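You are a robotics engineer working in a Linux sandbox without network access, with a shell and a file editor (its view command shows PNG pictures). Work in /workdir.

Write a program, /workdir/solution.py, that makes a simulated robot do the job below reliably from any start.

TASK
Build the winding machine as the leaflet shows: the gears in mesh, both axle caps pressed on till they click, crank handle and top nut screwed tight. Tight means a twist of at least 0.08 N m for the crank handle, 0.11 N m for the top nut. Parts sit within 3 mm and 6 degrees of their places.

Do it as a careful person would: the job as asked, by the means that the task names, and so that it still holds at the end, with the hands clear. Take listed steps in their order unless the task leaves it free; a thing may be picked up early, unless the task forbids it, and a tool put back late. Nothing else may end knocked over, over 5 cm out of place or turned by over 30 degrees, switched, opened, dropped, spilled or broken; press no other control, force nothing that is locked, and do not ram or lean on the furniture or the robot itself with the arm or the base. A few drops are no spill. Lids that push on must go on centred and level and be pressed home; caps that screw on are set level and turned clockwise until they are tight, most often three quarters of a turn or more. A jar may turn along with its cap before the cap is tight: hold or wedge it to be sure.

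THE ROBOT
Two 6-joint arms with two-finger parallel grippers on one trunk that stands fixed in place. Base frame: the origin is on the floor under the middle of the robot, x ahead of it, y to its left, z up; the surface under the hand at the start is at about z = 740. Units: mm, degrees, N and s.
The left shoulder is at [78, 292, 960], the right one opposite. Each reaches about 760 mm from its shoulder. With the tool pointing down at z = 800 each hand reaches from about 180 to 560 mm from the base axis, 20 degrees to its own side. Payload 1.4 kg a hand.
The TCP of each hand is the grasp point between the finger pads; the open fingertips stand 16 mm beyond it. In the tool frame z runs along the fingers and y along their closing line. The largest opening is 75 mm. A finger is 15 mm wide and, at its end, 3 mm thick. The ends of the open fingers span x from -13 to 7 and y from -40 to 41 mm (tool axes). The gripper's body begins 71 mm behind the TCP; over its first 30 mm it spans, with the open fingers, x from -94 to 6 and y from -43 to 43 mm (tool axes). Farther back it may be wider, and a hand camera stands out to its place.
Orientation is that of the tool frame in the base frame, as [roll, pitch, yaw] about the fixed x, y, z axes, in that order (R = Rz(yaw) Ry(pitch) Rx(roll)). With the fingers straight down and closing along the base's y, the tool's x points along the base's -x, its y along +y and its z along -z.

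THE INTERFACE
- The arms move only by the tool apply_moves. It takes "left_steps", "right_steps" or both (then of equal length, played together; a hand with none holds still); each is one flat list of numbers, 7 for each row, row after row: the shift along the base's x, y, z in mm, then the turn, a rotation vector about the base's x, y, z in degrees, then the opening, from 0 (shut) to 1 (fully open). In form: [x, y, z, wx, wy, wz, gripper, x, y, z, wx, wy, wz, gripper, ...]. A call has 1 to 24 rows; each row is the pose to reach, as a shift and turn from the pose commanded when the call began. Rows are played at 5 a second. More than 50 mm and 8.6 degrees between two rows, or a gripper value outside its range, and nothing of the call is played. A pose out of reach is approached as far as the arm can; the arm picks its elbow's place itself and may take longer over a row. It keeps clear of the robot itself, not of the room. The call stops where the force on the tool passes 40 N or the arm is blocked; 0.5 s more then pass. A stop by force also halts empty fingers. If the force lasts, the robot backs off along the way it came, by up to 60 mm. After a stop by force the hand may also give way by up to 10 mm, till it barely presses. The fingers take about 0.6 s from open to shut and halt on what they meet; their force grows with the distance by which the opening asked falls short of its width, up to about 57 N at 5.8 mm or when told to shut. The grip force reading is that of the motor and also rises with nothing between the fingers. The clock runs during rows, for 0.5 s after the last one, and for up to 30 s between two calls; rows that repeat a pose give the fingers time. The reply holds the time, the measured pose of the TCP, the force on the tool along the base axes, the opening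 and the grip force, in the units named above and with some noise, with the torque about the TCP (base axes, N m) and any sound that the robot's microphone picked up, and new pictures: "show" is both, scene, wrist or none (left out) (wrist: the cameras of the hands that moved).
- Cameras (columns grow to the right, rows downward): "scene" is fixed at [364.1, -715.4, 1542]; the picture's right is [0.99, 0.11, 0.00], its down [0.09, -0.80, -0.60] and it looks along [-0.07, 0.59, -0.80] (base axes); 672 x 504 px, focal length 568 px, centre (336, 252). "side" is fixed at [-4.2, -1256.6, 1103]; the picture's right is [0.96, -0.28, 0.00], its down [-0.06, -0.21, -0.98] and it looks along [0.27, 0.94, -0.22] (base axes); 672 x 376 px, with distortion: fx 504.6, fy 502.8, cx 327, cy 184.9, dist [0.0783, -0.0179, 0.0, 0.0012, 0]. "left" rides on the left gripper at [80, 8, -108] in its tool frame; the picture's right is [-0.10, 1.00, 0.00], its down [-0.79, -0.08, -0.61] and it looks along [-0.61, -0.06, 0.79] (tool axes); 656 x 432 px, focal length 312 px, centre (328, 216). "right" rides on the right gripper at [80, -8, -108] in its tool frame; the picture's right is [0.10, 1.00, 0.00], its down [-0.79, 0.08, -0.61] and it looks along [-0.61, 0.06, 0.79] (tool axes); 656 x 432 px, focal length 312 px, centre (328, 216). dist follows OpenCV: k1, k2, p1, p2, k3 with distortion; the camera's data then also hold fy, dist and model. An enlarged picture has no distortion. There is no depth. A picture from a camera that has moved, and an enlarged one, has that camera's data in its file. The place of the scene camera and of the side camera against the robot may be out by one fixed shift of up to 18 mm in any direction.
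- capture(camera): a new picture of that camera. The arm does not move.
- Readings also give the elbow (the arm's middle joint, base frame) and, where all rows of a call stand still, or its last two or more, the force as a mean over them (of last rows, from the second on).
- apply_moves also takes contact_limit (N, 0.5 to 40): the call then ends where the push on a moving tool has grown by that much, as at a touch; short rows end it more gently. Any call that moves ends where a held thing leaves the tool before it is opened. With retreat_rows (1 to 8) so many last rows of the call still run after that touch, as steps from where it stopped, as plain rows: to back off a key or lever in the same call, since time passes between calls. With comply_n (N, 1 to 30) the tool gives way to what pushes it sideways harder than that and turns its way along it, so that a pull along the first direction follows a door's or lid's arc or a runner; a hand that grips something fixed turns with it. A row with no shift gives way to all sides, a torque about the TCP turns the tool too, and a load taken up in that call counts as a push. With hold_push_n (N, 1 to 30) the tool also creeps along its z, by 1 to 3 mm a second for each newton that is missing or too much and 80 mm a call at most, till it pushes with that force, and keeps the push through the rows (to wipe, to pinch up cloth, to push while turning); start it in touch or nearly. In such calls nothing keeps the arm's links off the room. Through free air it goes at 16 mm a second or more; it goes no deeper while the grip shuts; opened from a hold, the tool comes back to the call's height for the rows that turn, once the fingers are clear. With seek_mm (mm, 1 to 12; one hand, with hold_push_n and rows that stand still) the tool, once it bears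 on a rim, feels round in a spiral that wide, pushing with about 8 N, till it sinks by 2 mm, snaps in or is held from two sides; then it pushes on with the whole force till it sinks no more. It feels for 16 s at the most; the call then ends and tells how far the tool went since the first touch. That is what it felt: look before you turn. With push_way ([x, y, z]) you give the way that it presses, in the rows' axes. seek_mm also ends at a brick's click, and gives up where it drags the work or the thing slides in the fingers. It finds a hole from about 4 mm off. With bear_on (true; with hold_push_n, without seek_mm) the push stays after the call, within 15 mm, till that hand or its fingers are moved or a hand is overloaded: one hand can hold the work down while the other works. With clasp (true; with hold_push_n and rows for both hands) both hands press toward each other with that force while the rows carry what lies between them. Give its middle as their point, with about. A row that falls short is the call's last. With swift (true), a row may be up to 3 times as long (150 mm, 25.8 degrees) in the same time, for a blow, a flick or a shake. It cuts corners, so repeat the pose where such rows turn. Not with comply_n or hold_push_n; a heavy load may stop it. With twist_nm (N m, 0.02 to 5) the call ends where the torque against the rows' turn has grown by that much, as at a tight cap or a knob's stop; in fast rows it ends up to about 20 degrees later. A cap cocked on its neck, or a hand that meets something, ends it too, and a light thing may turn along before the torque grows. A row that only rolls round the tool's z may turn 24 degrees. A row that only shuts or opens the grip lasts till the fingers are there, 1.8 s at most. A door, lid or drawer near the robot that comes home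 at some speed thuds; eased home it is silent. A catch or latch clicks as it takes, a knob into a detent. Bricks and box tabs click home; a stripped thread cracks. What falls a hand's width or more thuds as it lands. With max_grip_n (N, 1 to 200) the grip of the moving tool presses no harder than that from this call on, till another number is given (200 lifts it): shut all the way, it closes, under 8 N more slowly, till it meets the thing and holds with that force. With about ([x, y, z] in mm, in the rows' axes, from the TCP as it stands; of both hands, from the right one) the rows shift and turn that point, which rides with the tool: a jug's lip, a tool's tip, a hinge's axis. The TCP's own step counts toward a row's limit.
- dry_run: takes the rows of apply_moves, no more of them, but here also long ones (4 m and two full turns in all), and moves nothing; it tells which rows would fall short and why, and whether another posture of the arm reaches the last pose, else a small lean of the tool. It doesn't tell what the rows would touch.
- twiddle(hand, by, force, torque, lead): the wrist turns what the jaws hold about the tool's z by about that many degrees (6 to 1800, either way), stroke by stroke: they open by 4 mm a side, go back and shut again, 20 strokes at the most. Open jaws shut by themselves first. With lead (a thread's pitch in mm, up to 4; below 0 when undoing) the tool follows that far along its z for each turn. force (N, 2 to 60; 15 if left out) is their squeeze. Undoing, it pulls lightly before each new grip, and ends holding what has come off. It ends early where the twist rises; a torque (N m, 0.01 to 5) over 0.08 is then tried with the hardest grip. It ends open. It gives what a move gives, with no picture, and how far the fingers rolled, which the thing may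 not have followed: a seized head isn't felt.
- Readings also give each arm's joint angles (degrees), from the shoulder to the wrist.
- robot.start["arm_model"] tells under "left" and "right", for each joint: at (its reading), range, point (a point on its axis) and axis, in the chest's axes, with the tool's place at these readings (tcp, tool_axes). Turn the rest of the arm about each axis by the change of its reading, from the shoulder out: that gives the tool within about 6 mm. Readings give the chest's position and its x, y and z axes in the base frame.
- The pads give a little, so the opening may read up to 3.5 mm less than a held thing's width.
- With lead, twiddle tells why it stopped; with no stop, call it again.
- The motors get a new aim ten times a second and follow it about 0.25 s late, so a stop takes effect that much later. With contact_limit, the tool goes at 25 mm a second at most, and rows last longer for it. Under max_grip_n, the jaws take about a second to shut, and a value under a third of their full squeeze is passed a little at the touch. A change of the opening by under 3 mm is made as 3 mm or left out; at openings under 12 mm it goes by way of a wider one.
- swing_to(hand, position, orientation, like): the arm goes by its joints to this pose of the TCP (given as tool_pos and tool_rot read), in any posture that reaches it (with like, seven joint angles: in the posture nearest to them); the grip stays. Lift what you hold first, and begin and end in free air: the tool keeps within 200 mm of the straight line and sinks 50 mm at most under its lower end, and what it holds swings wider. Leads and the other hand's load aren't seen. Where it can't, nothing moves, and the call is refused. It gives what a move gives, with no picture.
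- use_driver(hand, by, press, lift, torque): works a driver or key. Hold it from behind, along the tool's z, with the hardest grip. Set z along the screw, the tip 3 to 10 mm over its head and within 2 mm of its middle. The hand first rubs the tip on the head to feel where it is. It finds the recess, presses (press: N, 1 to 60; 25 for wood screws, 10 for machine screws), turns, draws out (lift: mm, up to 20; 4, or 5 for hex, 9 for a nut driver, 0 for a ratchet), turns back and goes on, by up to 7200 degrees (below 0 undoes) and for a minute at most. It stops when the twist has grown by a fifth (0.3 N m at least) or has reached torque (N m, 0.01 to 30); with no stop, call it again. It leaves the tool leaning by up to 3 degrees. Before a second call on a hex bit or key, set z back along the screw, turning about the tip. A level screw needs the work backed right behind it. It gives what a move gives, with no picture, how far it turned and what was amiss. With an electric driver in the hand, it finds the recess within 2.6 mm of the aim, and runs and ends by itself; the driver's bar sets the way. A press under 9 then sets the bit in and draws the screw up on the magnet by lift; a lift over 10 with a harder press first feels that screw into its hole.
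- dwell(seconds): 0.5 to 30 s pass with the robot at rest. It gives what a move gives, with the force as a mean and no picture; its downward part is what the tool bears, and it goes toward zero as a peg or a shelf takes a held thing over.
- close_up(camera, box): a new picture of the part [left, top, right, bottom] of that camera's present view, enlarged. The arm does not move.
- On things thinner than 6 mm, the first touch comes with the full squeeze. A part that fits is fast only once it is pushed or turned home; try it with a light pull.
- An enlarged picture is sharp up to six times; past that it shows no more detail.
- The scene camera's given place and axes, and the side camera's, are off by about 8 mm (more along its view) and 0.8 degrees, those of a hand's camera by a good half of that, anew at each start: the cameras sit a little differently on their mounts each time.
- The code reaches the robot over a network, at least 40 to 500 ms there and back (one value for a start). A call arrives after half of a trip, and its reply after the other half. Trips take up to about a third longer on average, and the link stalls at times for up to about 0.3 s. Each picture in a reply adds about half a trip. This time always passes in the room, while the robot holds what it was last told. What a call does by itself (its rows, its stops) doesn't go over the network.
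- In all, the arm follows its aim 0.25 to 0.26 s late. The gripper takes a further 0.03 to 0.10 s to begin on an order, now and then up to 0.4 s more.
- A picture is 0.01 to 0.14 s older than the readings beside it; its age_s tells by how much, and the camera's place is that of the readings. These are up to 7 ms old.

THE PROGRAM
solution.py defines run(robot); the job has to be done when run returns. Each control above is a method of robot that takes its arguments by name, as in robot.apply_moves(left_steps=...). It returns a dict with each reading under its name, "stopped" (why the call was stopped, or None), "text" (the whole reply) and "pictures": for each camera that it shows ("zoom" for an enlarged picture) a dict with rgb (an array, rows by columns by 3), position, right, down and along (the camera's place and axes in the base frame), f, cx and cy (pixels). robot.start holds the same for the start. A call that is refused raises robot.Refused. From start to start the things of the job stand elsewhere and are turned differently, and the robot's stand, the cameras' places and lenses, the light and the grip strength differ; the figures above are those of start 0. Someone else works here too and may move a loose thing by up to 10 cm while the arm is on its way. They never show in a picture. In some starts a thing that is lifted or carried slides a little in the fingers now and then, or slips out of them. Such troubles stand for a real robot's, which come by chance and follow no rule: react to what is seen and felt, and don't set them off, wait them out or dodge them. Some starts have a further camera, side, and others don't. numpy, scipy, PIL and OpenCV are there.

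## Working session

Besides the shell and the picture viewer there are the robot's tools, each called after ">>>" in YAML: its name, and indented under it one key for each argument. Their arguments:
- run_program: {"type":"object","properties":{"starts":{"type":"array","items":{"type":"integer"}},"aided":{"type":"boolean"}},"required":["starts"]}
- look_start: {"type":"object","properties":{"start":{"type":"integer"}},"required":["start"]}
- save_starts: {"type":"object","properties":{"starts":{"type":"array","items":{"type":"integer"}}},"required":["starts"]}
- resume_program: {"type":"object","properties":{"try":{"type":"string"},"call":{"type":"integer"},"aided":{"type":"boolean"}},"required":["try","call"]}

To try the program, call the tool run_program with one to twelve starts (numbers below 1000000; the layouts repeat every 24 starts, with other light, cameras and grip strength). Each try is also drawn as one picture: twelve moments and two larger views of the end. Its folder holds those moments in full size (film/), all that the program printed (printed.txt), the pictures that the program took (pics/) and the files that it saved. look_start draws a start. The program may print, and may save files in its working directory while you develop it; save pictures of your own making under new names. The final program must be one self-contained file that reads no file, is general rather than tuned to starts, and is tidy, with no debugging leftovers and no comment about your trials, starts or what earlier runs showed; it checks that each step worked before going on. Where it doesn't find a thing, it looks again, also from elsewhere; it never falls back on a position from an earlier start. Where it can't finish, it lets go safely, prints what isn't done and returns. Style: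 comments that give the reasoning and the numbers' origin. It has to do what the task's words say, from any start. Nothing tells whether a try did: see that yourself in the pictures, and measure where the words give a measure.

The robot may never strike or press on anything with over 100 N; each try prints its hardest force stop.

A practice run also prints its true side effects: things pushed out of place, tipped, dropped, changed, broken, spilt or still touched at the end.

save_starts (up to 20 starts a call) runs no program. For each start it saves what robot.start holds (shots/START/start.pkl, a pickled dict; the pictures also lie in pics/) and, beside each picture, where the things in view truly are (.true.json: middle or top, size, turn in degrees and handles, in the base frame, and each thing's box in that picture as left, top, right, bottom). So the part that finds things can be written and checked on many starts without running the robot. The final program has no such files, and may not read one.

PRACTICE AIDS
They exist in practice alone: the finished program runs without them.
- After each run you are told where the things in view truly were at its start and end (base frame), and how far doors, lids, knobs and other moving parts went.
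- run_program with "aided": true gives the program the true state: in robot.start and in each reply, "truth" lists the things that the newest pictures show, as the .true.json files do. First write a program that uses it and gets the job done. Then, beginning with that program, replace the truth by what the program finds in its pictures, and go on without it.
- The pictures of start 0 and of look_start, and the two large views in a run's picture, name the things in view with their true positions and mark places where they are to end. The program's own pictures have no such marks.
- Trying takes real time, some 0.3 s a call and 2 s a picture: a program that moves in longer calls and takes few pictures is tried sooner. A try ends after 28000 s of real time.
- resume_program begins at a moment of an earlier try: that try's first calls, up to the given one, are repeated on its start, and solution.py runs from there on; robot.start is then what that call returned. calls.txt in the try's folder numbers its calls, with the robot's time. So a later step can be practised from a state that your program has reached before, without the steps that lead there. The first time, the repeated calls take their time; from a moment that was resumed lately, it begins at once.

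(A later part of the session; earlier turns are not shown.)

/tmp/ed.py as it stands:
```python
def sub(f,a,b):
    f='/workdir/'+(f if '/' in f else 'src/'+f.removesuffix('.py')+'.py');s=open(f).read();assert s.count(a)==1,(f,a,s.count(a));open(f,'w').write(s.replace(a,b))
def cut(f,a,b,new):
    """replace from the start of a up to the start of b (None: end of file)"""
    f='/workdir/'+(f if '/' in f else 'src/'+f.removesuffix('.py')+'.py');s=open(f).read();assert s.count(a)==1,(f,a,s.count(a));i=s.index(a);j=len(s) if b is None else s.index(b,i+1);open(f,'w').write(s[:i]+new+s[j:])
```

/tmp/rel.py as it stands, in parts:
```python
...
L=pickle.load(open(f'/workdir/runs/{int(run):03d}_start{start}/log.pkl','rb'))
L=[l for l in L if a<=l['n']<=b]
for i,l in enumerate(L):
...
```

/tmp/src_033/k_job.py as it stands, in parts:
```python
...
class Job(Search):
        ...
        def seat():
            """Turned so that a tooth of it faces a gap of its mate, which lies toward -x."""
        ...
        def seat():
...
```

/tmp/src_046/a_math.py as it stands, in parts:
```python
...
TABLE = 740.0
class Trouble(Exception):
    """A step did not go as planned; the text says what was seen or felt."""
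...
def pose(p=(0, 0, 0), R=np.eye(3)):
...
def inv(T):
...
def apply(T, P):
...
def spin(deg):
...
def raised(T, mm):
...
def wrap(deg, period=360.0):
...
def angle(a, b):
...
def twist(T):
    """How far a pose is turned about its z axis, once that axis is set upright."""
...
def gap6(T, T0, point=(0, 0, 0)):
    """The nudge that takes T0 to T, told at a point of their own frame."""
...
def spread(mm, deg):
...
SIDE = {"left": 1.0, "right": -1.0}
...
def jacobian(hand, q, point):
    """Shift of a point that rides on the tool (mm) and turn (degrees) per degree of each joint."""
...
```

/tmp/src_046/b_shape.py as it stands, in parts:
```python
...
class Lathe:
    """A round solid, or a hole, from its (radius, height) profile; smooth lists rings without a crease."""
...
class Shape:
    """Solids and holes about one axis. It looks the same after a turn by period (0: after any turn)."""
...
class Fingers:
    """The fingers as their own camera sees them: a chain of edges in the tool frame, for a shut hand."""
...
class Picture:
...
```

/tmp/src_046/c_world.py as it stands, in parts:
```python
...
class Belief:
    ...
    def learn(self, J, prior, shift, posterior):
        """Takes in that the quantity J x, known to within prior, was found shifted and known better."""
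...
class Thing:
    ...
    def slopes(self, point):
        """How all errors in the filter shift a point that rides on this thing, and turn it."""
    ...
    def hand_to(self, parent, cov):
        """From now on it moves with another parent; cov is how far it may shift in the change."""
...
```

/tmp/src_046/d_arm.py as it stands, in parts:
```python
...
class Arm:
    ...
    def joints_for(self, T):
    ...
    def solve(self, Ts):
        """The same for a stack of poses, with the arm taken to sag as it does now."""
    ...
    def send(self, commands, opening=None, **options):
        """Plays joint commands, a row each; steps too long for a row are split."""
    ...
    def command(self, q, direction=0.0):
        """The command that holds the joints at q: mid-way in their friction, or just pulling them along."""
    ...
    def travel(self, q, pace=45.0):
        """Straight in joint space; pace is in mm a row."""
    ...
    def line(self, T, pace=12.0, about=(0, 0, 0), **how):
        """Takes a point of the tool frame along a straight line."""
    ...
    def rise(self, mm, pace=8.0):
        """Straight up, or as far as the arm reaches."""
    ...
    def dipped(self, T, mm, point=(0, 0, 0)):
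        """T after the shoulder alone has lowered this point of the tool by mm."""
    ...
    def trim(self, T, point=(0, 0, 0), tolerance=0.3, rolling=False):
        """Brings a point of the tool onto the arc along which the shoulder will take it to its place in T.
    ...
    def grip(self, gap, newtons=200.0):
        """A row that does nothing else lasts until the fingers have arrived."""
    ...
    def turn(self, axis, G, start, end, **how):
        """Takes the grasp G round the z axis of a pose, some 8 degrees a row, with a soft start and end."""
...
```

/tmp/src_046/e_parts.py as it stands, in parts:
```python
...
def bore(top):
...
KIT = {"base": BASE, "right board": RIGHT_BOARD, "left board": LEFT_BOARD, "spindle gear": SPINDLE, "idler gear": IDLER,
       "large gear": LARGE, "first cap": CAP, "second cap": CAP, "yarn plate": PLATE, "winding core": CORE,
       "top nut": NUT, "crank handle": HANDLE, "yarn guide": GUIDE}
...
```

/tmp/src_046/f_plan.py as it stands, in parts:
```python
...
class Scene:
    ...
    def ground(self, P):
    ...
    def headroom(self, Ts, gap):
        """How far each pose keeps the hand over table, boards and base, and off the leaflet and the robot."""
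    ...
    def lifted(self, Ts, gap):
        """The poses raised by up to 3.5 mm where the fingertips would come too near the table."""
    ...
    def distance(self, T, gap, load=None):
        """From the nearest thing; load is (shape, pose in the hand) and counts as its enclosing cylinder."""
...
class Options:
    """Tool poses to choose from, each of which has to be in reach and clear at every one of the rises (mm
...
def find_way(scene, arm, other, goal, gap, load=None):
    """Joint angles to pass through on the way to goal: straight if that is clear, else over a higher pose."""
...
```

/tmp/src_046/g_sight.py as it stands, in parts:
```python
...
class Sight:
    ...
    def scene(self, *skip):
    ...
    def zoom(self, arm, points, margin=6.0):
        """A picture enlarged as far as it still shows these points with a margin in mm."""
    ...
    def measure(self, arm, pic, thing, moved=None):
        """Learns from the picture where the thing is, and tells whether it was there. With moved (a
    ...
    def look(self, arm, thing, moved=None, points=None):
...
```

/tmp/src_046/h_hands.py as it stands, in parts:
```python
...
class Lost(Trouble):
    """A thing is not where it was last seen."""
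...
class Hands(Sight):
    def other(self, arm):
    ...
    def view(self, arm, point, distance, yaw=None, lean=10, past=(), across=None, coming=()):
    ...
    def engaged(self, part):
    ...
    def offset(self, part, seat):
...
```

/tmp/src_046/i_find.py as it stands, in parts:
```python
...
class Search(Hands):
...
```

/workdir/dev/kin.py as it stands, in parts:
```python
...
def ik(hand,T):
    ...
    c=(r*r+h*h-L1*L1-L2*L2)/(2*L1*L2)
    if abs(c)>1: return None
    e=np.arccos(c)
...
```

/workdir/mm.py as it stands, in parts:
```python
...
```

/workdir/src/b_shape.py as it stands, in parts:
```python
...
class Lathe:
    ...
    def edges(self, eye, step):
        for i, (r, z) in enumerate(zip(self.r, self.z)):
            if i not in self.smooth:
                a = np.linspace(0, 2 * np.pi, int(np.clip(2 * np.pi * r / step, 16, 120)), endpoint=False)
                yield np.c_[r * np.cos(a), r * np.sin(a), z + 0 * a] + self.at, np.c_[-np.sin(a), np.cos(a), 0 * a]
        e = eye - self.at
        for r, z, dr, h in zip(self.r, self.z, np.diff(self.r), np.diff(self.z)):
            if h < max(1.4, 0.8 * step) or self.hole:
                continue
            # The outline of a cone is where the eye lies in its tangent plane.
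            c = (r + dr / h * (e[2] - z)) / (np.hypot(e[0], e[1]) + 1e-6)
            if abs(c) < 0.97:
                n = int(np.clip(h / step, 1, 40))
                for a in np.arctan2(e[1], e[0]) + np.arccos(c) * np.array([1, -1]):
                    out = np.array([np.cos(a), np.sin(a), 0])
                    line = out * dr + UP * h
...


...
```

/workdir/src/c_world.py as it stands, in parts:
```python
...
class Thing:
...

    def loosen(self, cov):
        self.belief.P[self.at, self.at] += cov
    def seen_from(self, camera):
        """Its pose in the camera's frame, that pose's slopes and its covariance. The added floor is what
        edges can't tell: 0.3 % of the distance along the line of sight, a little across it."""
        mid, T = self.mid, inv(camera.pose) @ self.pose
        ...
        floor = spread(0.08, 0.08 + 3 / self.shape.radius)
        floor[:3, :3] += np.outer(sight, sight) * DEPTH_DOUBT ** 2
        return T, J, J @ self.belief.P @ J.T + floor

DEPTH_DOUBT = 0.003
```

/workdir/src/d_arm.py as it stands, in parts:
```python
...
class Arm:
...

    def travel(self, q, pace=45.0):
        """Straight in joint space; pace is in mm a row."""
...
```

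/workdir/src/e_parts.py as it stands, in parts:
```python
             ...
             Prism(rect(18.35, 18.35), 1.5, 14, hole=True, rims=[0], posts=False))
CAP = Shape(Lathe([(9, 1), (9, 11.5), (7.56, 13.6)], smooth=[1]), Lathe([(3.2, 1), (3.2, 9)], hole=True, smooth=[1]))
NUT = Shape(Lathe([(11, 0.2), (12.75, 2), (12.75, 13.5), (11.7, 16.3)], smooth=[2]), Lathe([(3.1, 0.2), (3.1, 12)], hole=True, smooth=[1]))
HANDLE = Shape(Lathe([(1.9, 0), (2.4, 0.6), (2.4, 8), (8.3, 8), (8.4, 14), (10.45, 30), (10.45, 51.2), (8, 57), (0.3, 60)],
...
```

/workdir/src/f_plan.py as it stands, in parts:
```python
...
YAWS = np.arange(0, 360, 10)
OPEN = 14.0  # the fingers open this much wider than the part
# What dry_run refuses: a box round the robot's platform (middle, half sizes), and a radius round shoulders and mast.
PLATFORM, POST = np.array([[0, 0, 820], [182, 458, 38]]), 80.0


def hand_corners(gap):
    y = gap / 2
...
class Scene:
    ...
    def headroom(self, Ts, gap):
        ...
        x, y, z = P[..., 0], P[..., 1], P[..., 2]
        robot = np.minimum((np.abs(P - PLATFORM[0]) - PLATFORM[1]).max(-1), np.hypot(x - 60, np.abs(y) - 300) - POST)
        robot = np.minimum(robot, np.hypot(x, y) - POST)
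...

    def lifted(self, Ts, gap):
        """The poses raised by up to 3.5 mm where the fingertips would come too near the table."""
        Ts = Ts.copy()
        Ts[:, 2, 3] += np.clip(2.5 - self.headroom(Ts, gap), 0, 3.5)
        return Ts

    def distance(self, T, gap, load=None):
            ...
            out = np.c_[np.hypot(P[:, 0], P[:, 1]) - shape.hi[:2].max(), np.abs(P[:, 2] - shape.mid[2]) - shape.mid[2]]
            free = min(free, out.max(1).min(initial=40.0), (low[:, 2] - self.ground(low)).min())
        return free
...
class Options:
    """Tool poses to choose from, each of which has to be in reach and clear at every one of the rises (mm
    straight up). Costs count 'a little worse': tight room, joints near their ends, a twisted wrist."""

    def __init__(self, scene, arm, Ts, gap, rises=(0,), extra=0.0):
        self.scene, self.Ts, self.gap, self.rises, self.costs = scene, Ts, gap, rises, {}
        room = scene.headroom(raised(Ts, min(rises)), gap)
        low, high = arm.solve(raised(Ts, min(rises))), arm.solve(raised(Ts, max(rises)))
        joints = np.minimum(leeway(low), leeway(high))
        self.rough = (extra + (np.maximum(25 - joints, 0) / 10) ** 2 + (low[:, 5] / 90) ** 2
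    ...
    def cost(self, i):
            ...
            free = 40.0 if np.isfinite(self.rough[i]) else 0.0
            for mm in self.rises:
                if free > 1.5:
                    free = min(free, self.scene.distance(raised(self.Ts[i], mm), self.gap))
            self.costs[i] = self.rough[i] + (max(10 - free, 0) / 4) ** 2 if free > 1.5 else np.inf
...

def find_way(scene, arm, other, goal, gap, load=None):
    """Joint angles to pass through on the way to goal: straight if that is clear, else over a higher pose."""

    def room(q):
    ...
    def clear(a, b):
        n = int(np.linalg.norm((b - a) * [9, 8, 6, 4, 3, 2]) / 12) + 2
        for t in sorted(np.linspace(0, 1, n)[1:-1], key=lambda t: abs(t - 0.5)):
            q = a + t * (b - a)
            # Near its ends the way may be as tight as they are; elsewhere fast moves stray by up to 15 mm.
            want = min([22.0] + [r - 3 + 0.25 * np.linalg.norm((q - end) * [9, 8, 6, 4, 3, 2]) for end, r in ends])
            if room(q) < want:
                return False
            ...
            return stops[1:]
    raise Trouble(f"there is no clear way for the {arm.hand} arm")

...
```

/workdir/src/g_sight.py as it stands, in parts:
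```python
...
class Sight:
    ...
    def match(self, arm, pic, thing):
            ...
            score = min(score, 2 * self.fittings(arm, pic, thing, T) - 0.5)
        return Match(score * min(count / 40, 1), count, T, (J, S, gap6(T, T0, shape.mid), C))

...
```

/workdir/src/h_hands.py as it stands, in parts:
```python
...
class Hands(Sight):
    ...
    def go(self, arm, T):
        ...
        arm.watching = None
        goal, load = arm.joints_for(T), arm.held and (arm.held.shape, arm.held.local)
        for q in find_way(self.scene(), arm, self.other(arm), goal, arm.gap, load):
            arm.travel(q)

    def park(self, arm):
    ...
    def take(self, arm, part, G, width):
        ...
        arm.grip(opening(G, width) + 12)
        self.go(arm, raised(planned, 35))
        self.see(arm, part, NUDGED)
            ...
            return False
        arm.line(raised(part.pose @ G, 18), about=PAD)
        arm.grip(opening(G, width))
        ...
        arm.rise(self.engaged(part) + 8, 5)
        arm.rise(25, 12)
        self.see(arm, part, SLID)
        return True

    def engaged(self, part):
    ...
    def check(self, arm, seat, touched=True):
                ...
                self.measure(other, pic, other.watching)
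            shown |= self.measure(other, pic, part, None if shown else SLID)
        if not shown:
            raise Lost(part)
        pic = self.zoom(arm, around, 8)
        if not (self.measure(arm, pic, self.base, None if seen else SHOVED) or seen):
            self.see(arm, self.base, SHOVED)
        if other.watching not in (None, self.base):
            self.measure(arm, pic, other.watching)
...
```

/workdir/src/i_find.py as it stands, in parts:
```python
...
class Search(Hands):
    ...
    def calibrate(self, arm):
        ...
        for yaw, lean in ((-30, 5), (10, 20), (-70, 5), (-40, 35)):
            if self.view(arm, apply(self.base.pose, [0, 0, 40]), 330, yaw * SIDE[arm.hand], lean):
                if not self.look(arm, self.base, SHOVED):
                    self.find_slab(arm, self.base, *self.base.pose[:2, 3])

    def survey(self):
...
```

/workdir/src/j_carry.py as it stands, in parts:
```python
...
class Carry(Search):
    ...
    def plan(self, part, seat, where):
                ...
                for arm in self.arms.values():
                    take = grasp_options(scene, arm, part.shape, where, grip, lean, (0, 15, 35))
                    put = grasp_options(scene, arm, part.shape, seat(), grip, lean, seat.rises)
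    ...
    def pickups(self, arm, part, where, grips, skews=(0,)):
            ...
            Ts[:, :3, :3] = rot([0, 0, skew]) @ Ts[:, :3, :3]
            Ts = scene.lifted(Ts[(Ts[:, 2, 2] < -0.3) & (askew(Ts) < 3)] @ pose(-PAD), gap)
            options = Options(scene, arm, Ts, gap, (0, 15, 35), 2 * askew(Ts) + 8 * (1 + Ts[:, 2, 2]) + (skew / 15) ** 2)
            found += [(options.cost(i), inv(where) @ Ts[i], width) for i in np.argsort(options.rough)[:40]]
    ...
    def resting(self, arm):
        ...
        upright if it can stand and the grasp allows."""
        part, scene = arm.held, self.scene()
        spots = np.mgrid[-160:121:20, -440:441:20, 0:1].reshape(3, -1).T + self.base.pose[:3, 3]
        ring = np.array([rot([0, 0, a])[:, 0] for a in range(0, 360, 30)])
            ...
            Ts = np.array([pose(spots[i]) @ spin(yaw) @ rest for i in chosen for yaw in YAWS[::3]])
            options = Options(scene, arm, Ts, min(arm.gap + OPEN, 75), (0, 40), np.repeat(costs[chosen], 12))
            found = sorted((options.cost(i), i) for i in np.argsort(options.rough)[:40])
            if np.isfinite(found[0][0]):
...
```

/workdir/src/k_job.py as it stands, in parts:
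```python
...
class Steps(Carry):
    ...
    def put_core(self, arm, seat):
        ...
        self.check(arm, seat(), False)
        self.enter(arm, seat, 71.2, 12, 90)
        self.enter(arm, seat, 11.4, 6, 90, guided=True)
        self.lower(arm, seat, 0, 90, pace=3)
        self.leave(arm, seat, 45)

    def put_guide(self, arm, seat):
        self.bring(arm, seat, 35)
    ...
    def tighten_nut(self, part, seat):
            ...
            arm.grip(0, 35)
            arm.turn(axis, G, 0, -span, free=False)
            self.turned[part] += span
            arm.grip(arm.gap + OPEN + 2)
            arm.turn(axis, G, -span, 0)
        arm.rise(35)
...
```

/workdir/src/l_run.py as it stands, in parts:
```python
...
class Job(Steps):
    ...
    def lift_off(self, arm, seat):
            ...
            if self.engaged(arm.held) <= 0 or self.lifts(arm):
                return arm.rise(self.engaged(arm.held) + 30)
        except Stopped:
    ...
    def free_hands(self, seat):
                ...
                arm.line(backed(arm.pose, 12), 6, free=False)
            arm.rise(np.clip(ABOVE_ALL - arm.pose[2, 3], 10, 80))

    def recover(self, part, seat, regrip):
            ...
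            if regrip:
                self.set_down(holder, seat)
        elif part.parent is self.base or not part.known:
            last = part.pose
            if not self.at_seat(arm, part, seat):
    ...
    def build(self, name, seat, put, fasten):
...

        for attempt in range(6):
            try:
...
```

View /workdir/v/m.jpg

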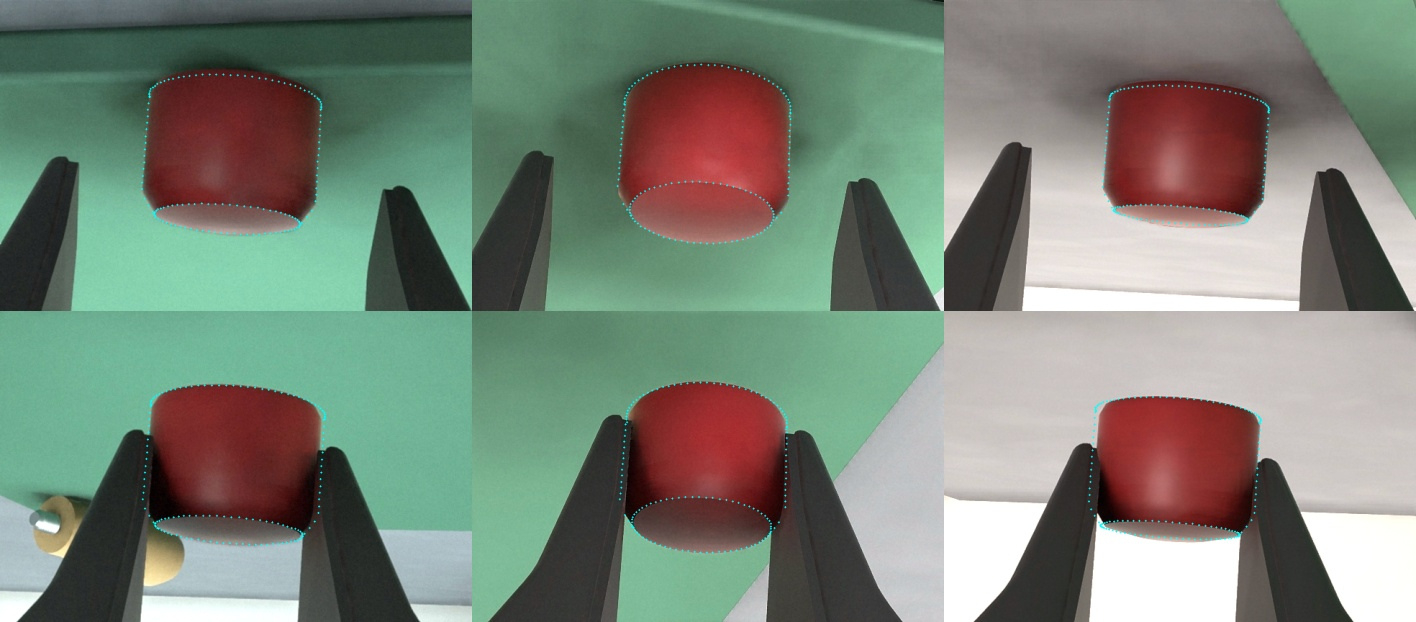

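```bash
cd /workdir && PYTHONPATH=/tmp python3 - <<'E'
from ed import *
sub('b_shape','''        for i, (r, z) in enumerate(zip(self.r, self.z)):
            if i not in self.smooth:
                a = np.linspace(0, 2 * np.pi, int(np.clip(2 * np.pi * r / step, 16, 120)), endpoint=False)
                yield np.c_[r * np.cos(a), r * np.sin(a), z + 0 * a] + self.at, np.c_[-np.sin(a), np.cos(a), 0 * a]
        e = eye - self.at
''','''        e = eye - self.at
        for i, (r, z) in enumerate(zip(self.r, self.z)):
            a = np.linspace(0, 2 * np.pi, int(np.clip(2 * np.pi * r / step, 16, 120)), endpoint=False)
            if i in self.smooth:
                # A ring without a crease shows only as an outline, where just one of its two faces is in view.
                out = e[0] * np.cos(a) + e[1] * np.sin(a) - r
                faces = [out * h > (e[2] - z) * dr for dr, h in zip(np.diff(self.r), np.diff(self.z))][max(i - 1, 0):i + 1]
                a = a[faces[0] != faces[-1]]
            yield np.c_[r * np.cos(a), r * np.sin(a), z + 0 * a] + self.at, np.c_[-np.sin(a), np.cos(a), 0 * a]
''')
E
cat > /tmp/prof.py <<'E'
import sys,pickle,cv2,numpy as np,glob
sys.path.insert(0,'/workdir/dev');sys.path.insert(0,'/workdir/src')
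from l_run import *
from scipy.optimize import least_squares
np.set_printoptions(precision=2,suppress=True,linewidth=190)
name=sys.argv[1];D=[]
for f in sorted(glob.glob('/workdir/runs/04[26]_start*/log.pkl')):
  L=pickle.load(open(f,'rb'));k=0
  for i,l in enumerate(L):
    if name in l['name'] and l['held'] and l['ok'] and not L[i-1]['held'] and L[i-1]['name']==l['name'] and l['n']-L[i-1]['n']>3:
        for l in (L[i-1],l,L[i+1]):
            if name not in l['name']: continue
            pic=Picture(dict(rgb=cv2.imdecode(l['jpg'],1),f=l['f'],cx=l['c'][0]+.5,cy=l['c'][1]+.5))
            F=Fingers();F.gap=l['gap'];D.append([pic,l['T'],[(F,l['tool'])],angle(l['T'][:3,2],-l['T'][:3,3]),l['held']])
print(len(D),np.histogram([d[3] for d in D],[0,30,45,60,75,90,180])[0])
def mk(p):
    if name=='cap': return Shape(Lathe([(p[0],0),(9,p[1]),(9,p[2]),(p[3],p[4])],smooth=[1,2]),Lathe([(3.2,0),(3.2,9)],hole=True,smooth=[1]))
    return Shape(Lathe([(p[0],0.2),(12.75,p[1]),(12.75,p[2]),(p[3],p[4])],smooth=[2]),Lathe([(3.1,0.2),(3.1,12)],hole=True,smooth=[1]))
from multiprocessing import Pool
def one(a):
    i,p=a;pic,T,hid,*_=D[i];sh=mk(p) if p is not None else (CAP if name=='cap' else NUT)
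    f=fit(sh,T,pic,T,spread(5,5),hid,(1.5,.8,.4,.25));return f[1],np.linalg.norm(f[0][:3,3])-np.linalg.norm(T[:3,3])
with Pool(4) as pool:
    def ev(p,show=False):
        r=np.array(pool.map(one,[(i,p) for i in range(len(D))]));A=np.array([d[3] for d in D]);H=np.array([d[4] for d in D])
        if show: print(p,[f'{r[k,0].mean():.2f}/{r[k,1].mean():+.1f}' for lo,hi in ((0,40),(40,60),(60,180)) for h in (False,True) for k in [(A>=lo)&(A<hi)&(H==h)] if k.any()])
        return r[:,0].mean()
    ev(None,True)
    p=np.array([8.2,1,11.8,7.56,14] if name=='cap' else [11,2,13.5,11.7,16.3]);best=ev(p,True)
    for step in (.3,.15):
      for rep in range(2):
        for j in range(5):
            for s in (step,-step):
                q=p.copy();q[j]+=s;v=ev(q)
                if v>best: best,p=v,q;break
    ev(p,True)
E
nproc; (time python3 /tmp/prof.py cap; python3 /tmp/prof.py nut) 2>&1 | grep -v "^$\|user\|sys"
```

```text
2
Still running in the background as job /tmp/bash_jobs.1000/1b6a4873fb4f (pid 10956).
```

```bash
kill -- -$(cat /tmp/bash_jobs.1000/1b6a4873fb4f/pid); cat /tmp/bash_jobs.1000/1b6a4873fb4f/stdout; cd /workdir && python3 - <<'E'
s=open('/tmp/prof.py').read()
s=s.replace('from multiprocessing import Pool\n','').replace('with Pool(4) as pool:','if 1:').replace('pool.map(one,[(i,p) for i in range(len(D))])','[one((i,p)) for i in range(len(D))]')
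s=s.replace("print(len(D)","D=[d for i,d in enumerate(D) if d[3]>55 or i%5==0];print(len(D)")
open('/tmp/prof.py','w').write(s)
E
export OMP_NUM_THREADS=1 OPENBLAS_NUM_THREADS=1; (timeout 500 python3 -u /tmp/prof.py cap > /tmp/o1 & timeout 500 python3 -u /tmp/prof.py nut > /tmp/o2; wait); cat /tmp/o1 /tmp/o2
```

```text
2
80 [ 9 10 21 28  6  6]
None ['0.77/+0.5', '0.86/+0.1', '0.70/+0.2', '0.70/-0.3', '0.67/+0.4', '0.58/-1.9']
[ 8.2   1.   11.8   7.56 14.  ] ['0.73/+1.1', '0.84/+0.6', '0.64/+2.0', '0.77/+2.9', '0.60/+2.4', '0.64/+5.8']
[ 8.5   1.   11.35  7.56 13.4 ] ['0.77/+0.1', '0.85/-0.3', '0.77/+0.4', '0.89/+0.9', '0.75/+0.9', '0.83/+2.2']
55 [ 0  4  8 36  7  0]
None ['0.63/-0.3', '0.65/-0.3', '0.64/+0.3', '0.72/+0.3', '0.51/-0.0', '0.57/-0.0']
[11.   2.  13.5 11.7 16.3] ['0.63/-0.3', '0.65/-0.3', '0.64/+0.3', '0.72/+0.3', '0.51/-0.0', '0.57/-0.0']
[11.15  1.85 14.1  11.7  16.3 ] ['0.63/-0.5', '0.68/-0.1', '0.66/+0.9', '0.73/+0.7', '0.53/+0.6', '0.57/+0.4']
```

```bash
cd /workdir && PYTHONPATH=/tmp python3 - <<'E'
from ed import *
sub('e_parts','CAP = Shape(Lathe([(9, 1), (9, 11.5), (7.56, 13.6)], smooth=[1]), Lathe([(3.2, 1), (3.2, 9)], hole=True, smooth=[1]))',
'CAP = Shape(Lathe([(8.5, 0), (9, 1), (9, 11.35), (7.56, 13.4)], smooth=[1, 2]),\n            Lathe([(3.2, 0), (3.2, 9)], hole=True, smooth=[1]))')
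sub('e_parts','NUT = Shape(Lathe([(11, 0.2), (12.75, 2), (12.75, 13.5), (11.7, 16.3)], smooth=[2]), Lathe([(3.1, 0.2), (3.1, 12)], hole=True, smooth=[1]))',
'NUT = Shape(Lathe([(11.15, 0.2), (12.75, 1.85), (12.75, 14.1), (11.7, 16.3)], smooth=[2]),\n            Lathe([(3.1, 0.2), (3.1, 12)], hole=True, smooth=[1]))')
E
sed -i "s/L=\[l for l in L if a<=l\['n'\]<=b\]/L=[l for l in L if a<=l['n']<=b and 'base' in l['all']]/" /tmp/rel.py
python3 /tmp/rel.py 46_19 "crank handle" 940 1000 "0"; python3 /tmp/rel.py 46_19 "crank handle" 1084 1220 "0" | tail -7; sed -n '/^   96[0-9] /p' runs/046_start19/log.txt | cut -c1-110; python3 mm.py 46_19_0966ndle 46_19_0968ndle 46_19_0969gear 46_19_0978ndle 46_19_0980ndle 46_19_0980gear
```

```text
943 r  gear 0.85 [-1.4 -1.3  1.7] [0.2 0.1] lean 53
955 r  gear 0.84 [ 0.6 -2.   0.9] [ 0.5 -1.5] lean 53
959 r  gear 0.85 [-1.2 -1.1  1.7] [ 1.2 -0.9] lean 55
965 r  gear 0.85 [ 0.3 -1.9  1. ] [ 1.8 -2.4] lean 55
969 r  gear 0.84 [-2.5 -2.4  1.2] [1.2 0.3] lean 58
981 r  gear 0.85 [-1.   0.4  0. ] [ 2.4 -3. ] lean 59
985 r  gear 0.84 [-1.2  0.4  0.2] [ 0.4 -0.3] lean 62
996 r  gear 0.80 [-0.4 -5.4  0.8] [0.6 1.1] lean 64
1175 r  gear 0.82 [ 0.3  0.5 -3.6] [-0.1 -0.5] lean 10
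1179 l andle 0.63 [ 3.8 -4.4 -3.8] [-0.1 -0.4] lean 65
1185 r andle 0.71 [ 0.1 -0.2 -4. ] [ 0.5 -0.4] lean 0
1187 r andle 0.78 [ 0.  -0.2 -4. ] [ 0.6 -0.4] lean 1
1189 r andle 0.77 [ 0.4 -0.2 -3.7] [ 0.7 -0.4] lean 1
1203 r andle 0.75 [-3.4 -2.5 -3.2] [ 0.2 -0.1] lean 0
1220 r andle 0.72 [-5.9 -3.2 -3.3] [ 0.1 -0.1] lean 0
   963 r k handle f898 sc 0.83 0.84 d [ 0.1  0.  -0.2  1.8  0.2  0.1] 0.2s
   964 l base     f1063 sc 0.73 d [-0.1 -0.1  0.1 -0.  -0.   0. ] 0.3s
   964 l rge gear f1063 sc 0.75 d [ 0.1  0.1  0.1 -1.2 -0.2 -0.1] 0.2s
   964 l k handle f1063 sc 0.52 d [ 0.3  0.7 -0.3 -0.7 -0.6 -0.2] 0.1s
   965 r base     f508 sc 0.37 0.35 d [0. 0. 0. 0. 0. 0.] FAILED
   965 r rge gear f508 sc 0.85 d [ 0.1  0.5  0.9  0.3 -0.1  0.1] 0.1s
   967 r k handle f891 sc 0.83 0.83 d [-0.  -0.  -0.1 -0.1  0.3 -0.4] 0.2s
   968 l base     f1048 sc 0.74 d [ 0.  -0.   0.1 -0.   0.   0. ] 0.3s
   968 l rge gear f1048 sc 0.76 d [ 0.   0.  -0.1  0.7 -0.2  0.1] 0.2s
   968 l k handle f1048 sc 0.47 d [-0.3 -0.1 -0.2 -0.5 -0.3 -0.3] 0.1s
   969 r base     f511 sc 0.00 0.00 d [0. 0. 0. 0. 0. 0.] FAILED
   969 r rge gear f511 sc 0.84 d [ 0.3  0.1  0.2 -0.3 -0.2  0.1] 0.1s
```

View /workdir/v/m.jpg

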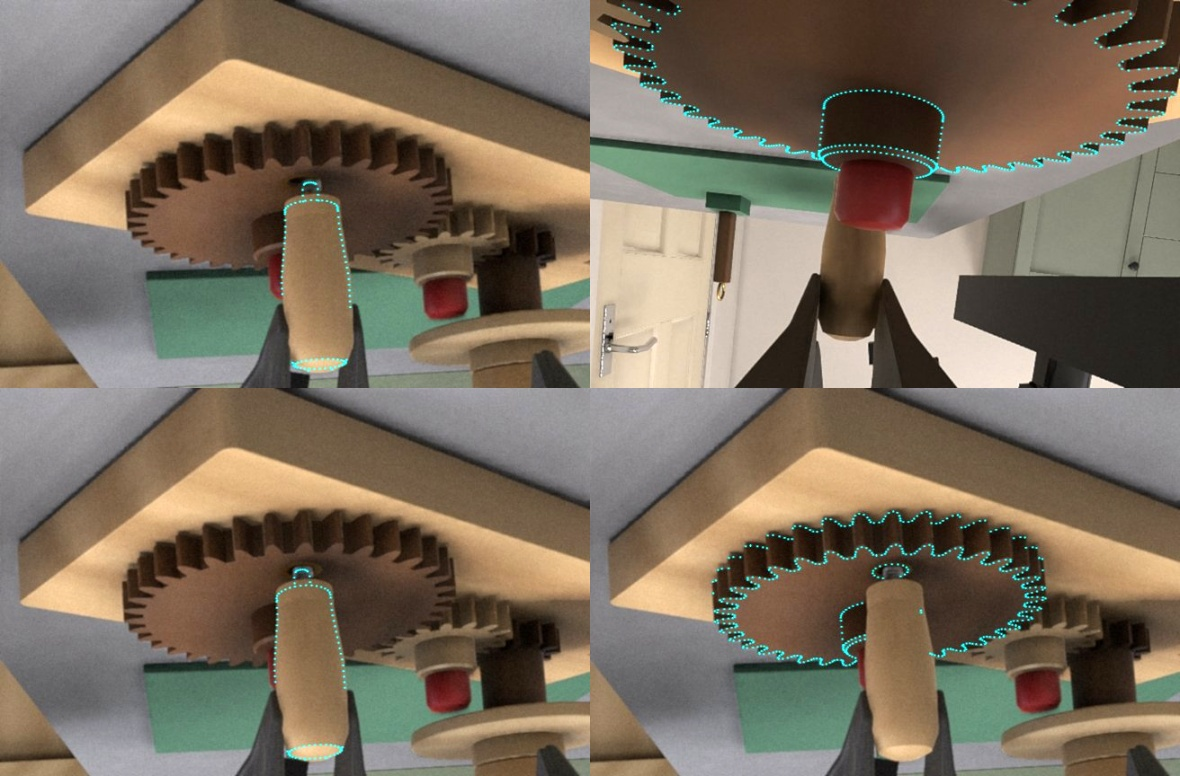

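```bash
cd /workdir && for s in 10 13 18 15; do echo "-- $s"; grep -B1 -A1 "^TROUBLE.*\(no clear\|fell\|far off\)" runs/046_start$s/log.txt | grep -v "^At the\|^--" | sed "s/', '/ /g" | cut -c1-260 | head -9; done; python3 /tmp/rel.py 46_13 "winding core" 535 600 "[TALL_X,0,DECK+2+56.3]"
```

```text
-- 10
   328 r irst cap f1870 sc 0.70 0.69 d [ 0.  -0.  -0.2 -0.  -0.1  0.1] 0.2s
TROUBLE 328 there is no clear way for the right arm ['recover:65 find_slab:160 overview:146 park:34 go:28 find_way:168']
-- 13
   476 l ing core f799 sc 0.59 0.58 d [ 0.6 -0.2 -0.1 -0.5 -0.1 -0.3] 0.3s
TROUBLE 476 there is no clear way for the right arm ['put_core:111 bring:249 watch:70 view:58 go:28 find_way:168']
   477 l base     f505 sc 0.83 d [-0.8  0.9  0.9 -0.1 -0.1 -0.1] 0.2s
 495 enter left 71.2 12.0 90.0 -> 
TROUBLE 497 the left arm fell 38 mm short ['build:120 put_core:114 enter:196 line:193 follow:164']
FOLLOW 497 the left arm fell 38 mm short from [52.57 23.86 85.27 42.52 89.03 -2.51] to [52.5  25.3  91.69 35.15 89.01 -2.54] at [52.57 23.94 90.49 30.81 88.79 -2.5 ] [52.6, 24.0, 0.0, 90.5, 30.8, 88.8, -2.5] [350.98 -72.27 924.02] [-0.6, 0.3, -0.8]
-- 18
   782 r k handle f805 sc 0.66 0.66 d [-0.  -0.   0.1  0.   0.  -0. ] 0.2s
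TROUBLE 783 there is no clear way for the left arm ['build:120 obtain:232 hand_over:149 go:28 find_way:168']
wind 1480 0.069 19.1 0.2 0.33
TROUBLE 1038 the right arm fell 29 mm short ['build:122 tighten_handle:327 wind:299 turn:296 follow:164']
FOLLOW 1038 the right arm fell 29 mm short from [ 45.88  49.02  69.81  55.27  89.45 -42.13] to [ 43.77  50.2   68.49  57.65  91.38 -31.72] at [ 45.53  49.99  67.59  54.91  88.81 -32.85] [45.5, 50.0, 0.0, 67.6, 54.9, 88.8, -32.9] [402.76   8.9  821.11] [-1.5, -
-- 15
   415 r cond cap f1870 sc 0.61 0.73 d [ 0.8  0.1 10.3 16.3  1.6  7.3] 0.3s
TROUBLE 415 the right arm is far off its aim ['build:120 obtain:226 take:105 trim:232']
   438 r cond cap f1868 sc 0.62 0.74 d [ 0.5 -0.  10.8 16.2  1.6  7.5] 0.3s
TROUBLE 438 the right arm is far off its aim ['build:120 obtain:226 take:105 trim:232']
543 l  gear 0.00 [-1.6 -0.5 60.1] [ 0.1 -0.7] lean 78
547 l  gear 0.37 [ 0.2 -0.4 24.7] [-0.1 -0.1] lean 78
551 l  gear 0.40 [ 0.1 -0.4 17. ] [-0.2 -0.2] lean 78
561 l  gear 0.41 [ 0.7 -2.9 12.5] [-0.8  0.3] lean 79
572 l  gear 0.00 [ 0.5 -2.4  9.2] [-1.   0.2] lean 79
576 l  gear 0.00 [-0.1 -1.9  4.3] [0.1 0.5] lean 78
580 l  gear 0.00 [ 0.2 -2.8  3.5] [-0.3  0.5] lean 78
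585 r  core 0.68 [ 0.2 -0.5  0.8] [-0.3  0.1] lean 50
590 l p nut 0.78 [ 0.2 -0.5  0.8] [-0.3  0.1] lean 9
595 r p nut 0.71 [ 0.2 -0.5  0.8] [-0.3  0.1] lean 45
598 r p nut 0.68 [ 0.2 -0.5  0.8] [-0.3  0.1] lean 45
600 r p nut 0.60 [ 0.2 -0.5  0.8] [-0.3  0.1] lean 45
```

```bash
cd /workdir && PYTHONPATH=/tmp python3 - <<'E'
from ed import *
# depth floor
sub('c_world','''        """Its pose in the camera's frame, that pose's slopes and its covariance. The added floor is what
        edges can't tell: 0.3 % of the distance along the line of sight, a little across it."""''',
'''        """Its pose in the camera's frame, that pose's slopes and its covariance. The added floor is what
        edges can't tell: above all its distance, which follows from an outline that is 0.13 mm in doubt."""''')
sub('c_world','np.outer(sight, sight) * DEPTH_DOUBT ** 2','np.outer(sight, sight) * (0.002 + 0.13 / self.shape.radius) ** 2')
sub('c_world','''

DEPTH_DOUBT = 0.003''','')
sub('c_world','''    def loosen(self, cov):''','''    def equate(self, twin):
        """Takes in that another thing's pose, found apart from this one's, is the same."""
        J, floor = self.slopes(self.mid) - twin.slopes(self.mid), spread(0.5, 0.1)
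        self.belief.learn(J, J @ self.belief.P @ J.T + floor, gap6(twin.pose, self.pose, self.shape.mid), floor)

    def loosen(self, cov):''')
# platform
sub('f_plan','''def hand_corners(gap):''','''EDGE = PLATFORM[1, 0]  # the platform overhangs the table up to here


def off_platform(P):
    return (np.abs(P - PLATFORM[0]) - PLATFORM[1]).max(-1)


def approach(T, mm):
    """Where the hand is this high on its way to take a part: straight over it, or at a slant by the platform."""
    T = raised(T, mm)
    T[..., 0, 3] += 1.5 * mm * (T[..., 0, 3] < EDGE + 18)
    return T


def hand_corners(gap):''')
sub('f_plan','''POST = np.array([[0, 0, 820], [182, 458, 38]]), 80.0


EDGE''','''POST = np.array([[0, 0, 820], [182, 458, 38]]), 80.0
EDGE''')
sub('f_plan','np.minimum((np.abs(P - PLATFORM[0]) - PLATFORM[1]).max(-1), np.hypot','np.minimum(off_platform(P), np.hypot')
sub('f_plan','''    def lifted(self, Ts, gap):
        """The poses raised by up to 3.5 mm where the fingertips would come too near the table."""''','''    def lifted(self, Ts, gap, most):
        """The poses raised, by this much at the most, where the fingertips would come too near the table."""''')
sub('f_plan','0, 3.5)\n        return Ts','0, most)\n        return Ts')
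sub('f_plan','''            free = min(free, out.max(1).min(initial=40.0), (low[:, 2] - self.ground(low)).min())''',
'''            free = min(free, out.max(1).min(initial=40.0), (low[:, 2] - self.ground(low)).min(), off_platform(low).min())''')
sub('f_plan','''    straight up). Costs count 'a little worse': tight room, joints near their ends, a twisted wrist."""

    def __init__(self, scene, arm, Ts, gap, rises=(0,), extra=0.0):
        self.scene, self.Ts, self.gap, self.rises, self.costs = scene, Ts, gap, rises, {}
        room = scene.headroom(raised(Ts, min(rises)), gap)
        low, high = arm.solve(raised(Ts, min(rises))), arm.solve(raised(Ts, max(rises)))
''','''    upward). Costs count 'a little worse': tight room, joints near their ends, a twisted wrist."""

    def __init__(self, scene, arm, Ts, gap, rises=(0,), extra=0.0):
        self.scene, self.Ts, self.gap, self.costs = scene, Ts, gap, {}
        self.levels = [(approach if rises is TAKING else raised)(Ts, mm) for mm in rises]
        room = np.min([scene.headroom(level, gap) for level in self.levels], 0)
        low, high = arm.solve(self.levels[0]), arm.solve(self.levels[-1])
        if rises is TAKING:
            # Coming at a slant, the fingers have to pass the part on both sides.
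            extra = extra + np.where((Ts[:, 0, 3] < EDGE + 18) & (np.abs(Ts[:, 0, 1]) > 0.3), np.inf, 0)
''')
sub('f_plan','''            for mm in self.rises:
                if free > 1.5:
                    free = min(free, self.scene.distance(raised(self.Ts[i], mm), self.gap))''','''            for level in self.levels:
                if free > 1.5:
                    free = min(free, self.scene.distance(level[i], self.gap))''')
sub('f_plan','''OPEN = 14.0  # the fingers open this much wider than the part
''','''OPEN = 14.0  # the fingers open this much wider than the part
TAKING = (0, 18, 35)  # the heights over its grasp at which the hand halts on its way to a part
''')
sub('j_carry','grip, lean, (0, 15, 35))','grip, lean, TAKING)')
sub('j_carry','@ pose(-PAD), gap)\n            options = Options(scene, arm, Ts, gap, (0, 15, 35),','@ pose(-PAD), gap, 3.5)\n            options = Options(scene, arm, Ts, gap, TAKING,')
sub('j_carry','''            options = Options(scene, arm, Ts, min(arm.gap + OPEN, 75), (0, 40), np.repeat(costs[chosen], 12))
''','''            Ts = scene.lifted(Ts, gap, 8)
            options = Options(scene, arm, Ts, gap, (0, 40), np.repeat(costs[chosen], 12))
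''')
sub('j_carry','        part, scene = arm.held, self.scene()\n        spots','        part, scene, gap = arm.held, self.scene(), min(arm.gap + OPEN, 75)\n        spots')
sub('h_hands','self.go(arm, raised(planned, 35))','self.go(arm, approach(planned, 35))')
sub('h_hands','arm.line(raised(part.pose @ G, 18), about=PAD)','arm.line(approach(part.pose @ G, 18), about=PAD)')
sub('h_hands','''        arm.rise(25, 12)
        self.see(arm, part, SLID)
        return True
''','''        self.lift(arm, 25)
        self.see(arm, part, SLID)
        return True

    def lift(self, arm, mm):
        """Raises the hand; one that is low by the robot's platform first comes out from under it."""
        P = apply(arm.pose, hand_corners(arm.gap))
        if arm.held:
            P = np.vstack([P, apply(arm.held.pose, arm.held.shape.corners)])
        out = EDGE + 8 - P[P[:, 2] < PLATFORM[0, 2], 0].min(initial=np.inf)
        if out > 0 and arm.pose[2, 3] < TABLE + 50:
            arm.line(pose([out, 0, 4]) @ arm.pose, 5, free=False)
        arm.rise(mm, 10)
''')
sub('l_run','return arm.rise(self.engaged(arm.held) + 30)','return self.lift(arm, self.engaged(arm.held) + 30)')
sub('l_run','arm.rise(np.clip(ABOVE_ALL - arm.pose[2, 3], 10, 80))','self.lift(arm, np.clip(ABOVE_ALL - arm.pose[2, 3], 10, 80))')
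# ways
sub('f_plan','''def find_way(scene, arm, other, goal, gap, load=None):
    """Joint angles to pass through on the way to goal: straight if that is clear, else over a higher pose."""
''','''def find_way(scene, arm, other, goal, margin):
    """Joint angles to pass through on the way to goal: straight if that is clear, else over a higher pose.
    Near its ends the way may be as tight as they are; elsewhere it keeps the margin. None if there is none."""
    gap, load = arm.gap, arm.held and (arm.held.shape, arm.held.local)
''')
sub('f_plan','''            # Near its ends the way may be as tight as they are; elsewhere fast moves stray by up to 15 mm.
            want = min([22.0] + [r - 3 + 0.25 * np.linalg.norm((q - end) * [9, 8, 6, 4, 3, 2]) for end, r in ends])
''','''            want = min([margin] + [r - 3 + margin / 90 * np.linalg.norm((q - end) * LEVERS) for end, r in ends])
''')
sub('f_plan','np.linalg.norm((b - a) * [9, 8, 6, 4, 3, 2])','np.linalg.norm((b - a) * LEVERS)')
sub('f_plan','''TAKING = (''','''LEVERS = np.array([9, 8, 6, 4, 3, 2])  # mm by which a degree of each joint moves the hand, at the most
TAKING = (''')
sub('f_plan','''    raise Trouble(f"there is no clear way for the {arm.hand} arm")''','''    return None''')
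sub('h_hands','''        goal, load = arm.joints_for(T), arm.held and (arm.held.shape, arm.held.local)
        for q in find_way(self.scene(), arm, self.other(arm), goal, arm.gap, load):
            arm.travel(q)
''','''        # Fast moves stray by up to 15 mm, so a tighter way is taken slowly.
        for margin, pace in ((22, 45), (9, 12)):
            way = find_way(self.scene(), arm, self.other(arm), arm.joints_for(T), margin)
            if way:
                for q in way:
                    arm.travel(q, pace)
                return
        raise Trouble(f"there is no clear way for the {arm.hand} arm")
''')
sub('d_arm','def travel(self, q, pace=45.0):','def travel(self, q, pace):')
# watcher
sub('g_sight','return Match(score * min(count / 40, 1), count,','# Of a held part the fingers hide much, and it is sought only where it should be.\n        enough = 22 if isinstance(thing.parent, Arm) else 40\n        return Match(score * min(count / enough, 1), count,')
sub('h_hands','''            shown |= self.measure(other, pic, part, None if shown else SLID)
        if not shown:
            raise Lost(part)
        pic = self.zoom(arm, around, 8)
        if not (self.measure(arm, pic, self.base, None if seen else SHOVED) or seen):
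            self.see(arm, self.base, SHOVED)
''','''            watched = self.measure(other, pic, part, SLID / 2 if shown else SLID)
            shown, seen = shown or watched, seen and watched
        if not shown:
            raise Lost(part)
        # One camera has to see both, since the two arms may differ by more than a fit allows.
        pic = self.zoom(arm, around, 8)
        if not (self.measure(arm, pic, self.base, None if seen else SHOVED) or seen):
            self.see(arm, self.base, SHOVED)
''')
# calibration link
sub('i_find','''            if self.view(arm, apply(self.base.pose, [0, 0, 40]), 330, yaw * SIDE[arm.hand], lean):
                if not self.look(arm, self.base, SHOVED):
                    self.find_slab(arm, self.base, *self.base.pose[:2, 3])
''','''            there = self.view(arm, apply(self.base.pose, [0, 0, 40]), 330, yaw * SIDE[arm.hand], lean)
            if there and not self.look(arm, self.base, SHOVED):
                self.probe.shape = BASE
                self.probe.put(pose(), spread(0, 0), self.base)
                self.probe.hand_to(None, spread(0, 0))
                self.find_slab(arm, self.base, *self.base.pose[:2, 3])
                # Up to 45 mm and 5 degrees it is not the base that has moved, but the arms that disagree.
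                if np.linalg.norm(gap6(self.base.pose, self.probe.pose) * [1, 1, 1, 9, 9, 9]) < 45:
                    self.base.equate(self.probe)
''')
sub('l_run','''                self.set_down(holder, seat)
        elif''','''                self.set_down(holder, seat)
                self.calibrate(holder)
        elif''')
sub('l_run','for attempt in range(6):','for attempt in range(10):')
# nut
sub('k_job','''            arm.turn(axis, G, 0, -span, free=False)
            self.turned[part] += span
            arm.grip(arm.gap + OPEN + 2)
            arm.turn(axis, G, -span, 0)''','''            # The robot may stop the stroke where the pads slip.
            with contextlib.suppress(Stopped):
                arm.turn(axis, G, 0, -span, free=False)
            self.turned[part] += span
            arm.grip(arm.gap + OPEN + 2)
            arm.turn(axis, G, twist(inv(axis) @ arm.pose @ inv(G)), 0)''')
sub('k_job','''        self.enter(arm, seat, 71.2, 12, 90)
''','''        self.enter(arm, seat, 71.2, 12, 90)
        # Behind the recess the axle's tip, and then its shoulder, has to find the bore.
        for height in (50, 40):
            if self.lower(arm, seat, height, 90, 3, False) > height + 4:
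                arm.rub(arm.held.local[:3, 3])
''')
E
grep -n "def raised" -A8 src/a_math.py; grep -n "def twist" -A5 src/a_math.py; grep -n "def gap6" -A6 src/a_math.py; grep -n "Options(\|grasp_options(\|Seat(" src/*.py | grep -o "([-0-9, ]*)" | sort | uniq -c
```

```text
50:def raised(T, mm):
51-    return pose([0, 0, mm]) @ T
52-
53-
54-def heading(v):
55-    return float(np.degrees(np.arctan2(v[1], v[0])))
56-
57-
58-def wrap(deg, period=360.0):
72:def twist(T):
73-    """How far a pose is turned about its z axis, once that axis is set upright."""
74-    return heading(tip_onto(T[:3, 2], UP) @ T[:3, 0])
75-
76-
77-def nudge(T, x, pivot):
83:def gap6(T, T0, point=(0, 0, 0)):
84-    """The nudge that takes T0 to T, told at a point of their own frame."""
85-    return np.r_[apply(T, point) - apply(T0, point), rvec(T[:3, :3] @ T0[:3, :3].T)]
86-
87-
88-def between(A, B, t):
89-    return nudge(A, gap6(B, A) * t, A[:3, 3])
      5 ()
      1 (-1, 0, 1)
      1 (-1, 4, 4)
      1 (-15, 10)
      1 (-3, 35)
      4 (-30,)
      1 (-5, -2, 0, 2, 5)
      1 (-6, 5, 35)
      1 (0, 100)
      2 (0, 15, 35)
      1 (0, 20, 50)
      1 (0, 40)
      1 (0, 40, 88)
      1 (4, 20, 40)
      1 (5, 20, 40)
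      1 (5, 40, 80, 145)
      1 (6, 40, 105)
      1 (7, 20, 35)
```

```bash
cd /workdir && sed -i 's/rises is TAKING/rises == TAKING/' src/f_plan.py && for s in 15 1 5 12 13 16 18; do echo $s $(grep -B1 "===== yarn guide" runs/046_start$s/log.txt | head -1); done; cat > solution.py <<'E'
import sys;sys.path.insert(0,'/workdir/dev')
from rig import *
CP={}
for s in (15,1,5,12,13,16,18):
    L=open(f'/workdir/runs/046_start{s}/log.txt').read().split('===== yarn guide')[0].strip().split('\n')[-1].split();CP[s]=int(L[2]),float(L[3][2:])
def wig(arm,point,n,roll,bear=2.0):
    q, t = arm.q, np.arange(46)
    levers = np.degrees(jacobian(arm.hand, q, apply(arm.pose, point))[:3]) / 1000
    waves = np.sin(2 * np.pi * t[:, None] / [7, 9.7, 15])
    wipes = np.c_[np.zeros((len(t), 3)), n * waves[:, :2] @ levers[:2, 3:5], roll * waves[:, 2]]
    bearing = -bear * levers[2]
    arm.send([arm.command(q, np.clip(np.r_[bearing[:3], wipe[3:]] / 0.05, -1, 1)) + (bearing + wipe) * (1 / STIFFNESS + BENDING) for wipe in wipes])
    arm.send([arm.command(arm.q)])
@guarded
def run(robot):
    s=min(CP,key=lambda s:abs(CP[s][1]-robot.start['time_s']))
    w=restore(Job,robot,46,CP[s][0],s);VERB[0]=0
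    for t in w.things.values(): t.shape=KIT[t.name]
    name,seat,*_=w.steps[9];part=w.things[name]
    arm=w.obtain(part,seat);w.bring(arm,seat,35);w.check(arm,seat(),False)
    print('start',s,'gap',arm.gap,'lean',angle(arm.pose[:3,2],-UP))
    rnd=np.random.default_rng(1);foot=lambda:part.local[:3,3]
    def state():
        T=inv(seat())@part.pose;return f'{T[:3,3]-[0,0,15]} y{wrap(twist(T),180):.1f}'
    for trial in range(6):
        a=rnd.uniform(0,6.3);bias=pose([1.1*np.cos(a),1.1*np.sin(a),0])@spin(3*(-1)**trial)
        for method in ('turn','rub.7','rub1.2'):
            goal=lambda:raised(w.fitted(arm,seat()@bias,180),15)
            arm.line(raised(goal(),6),4,foot(),free=False);w.check(arm,seat())
            arm.line(arm.dipped(goal(),-2.5,foot()),2.5,foot());w.check(arm,seat(),False)
            arm.trim(goal(),foot(),.22,rolling=True)
            arm.dip(w.offset(part,seat())[2]-15+4.5,foot());w.check(arm,seat());before=state()
            if w.offset(part,seat())[2]>12.5:
                try:
                    if method=='turn':
                        G=inv(seat())@raised(arm.pose,-4)
                        arm.follow([arm.joints_for(seat()@spin(y)@G) for y in 6*np.sin(np.arange(1,25)*np.pi/6)],free=False)
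                    else: wig(arm,foot(),float(method[3:]),.9)
                except Stopped as e: print(e)
                w.check(arm,seat())
                print(trial,method,before,'->',state(),'IN' if w.offset(part,seat())[2]<12.5 else '')
            else: print(trial,method,before,'direct')
            arm.rise(max(17-w.offset(part,seat())[2],3),3)
E
```

```text
15 == checkpoint 1124 t=2025 real=3264 cpu=276
1 == checkpoint 960 t=1762 real=2960 cpu=220
5 == checkpoint 957 t=1983 real=3172 cpu=244
12 == checkpoint 1214 t=2096 real=3670 cpu=434
13 == checkpoint 987 t=1659 real=2773 cpu=254
16 == checkpoint 972 t=1756 real=2852 cpu=235
18 == checkpoint 1042 t=2191 real=3354 cpu=350
```

```bash
cd /workdir && python3 - <<'E'
s=open('solution.py').read()
a=s.index('CP={}');b=s.index('def wig')
s=s[:a]+s[b:]
a=s.index("    s=min(CP");b=s.index("    name,seat")
s=s[:a]+"    s=layout(robot);w=Job(Bot(robot));VERB[0]=0;w.prepare();compare(w);mark(w)\n    GRIPS[GUIDE][:]=[GRIPS[GUIDE][s%2]]\n"+s[b:]
open('solution.py','w').write(s)
E
```

```text
(no output)
```

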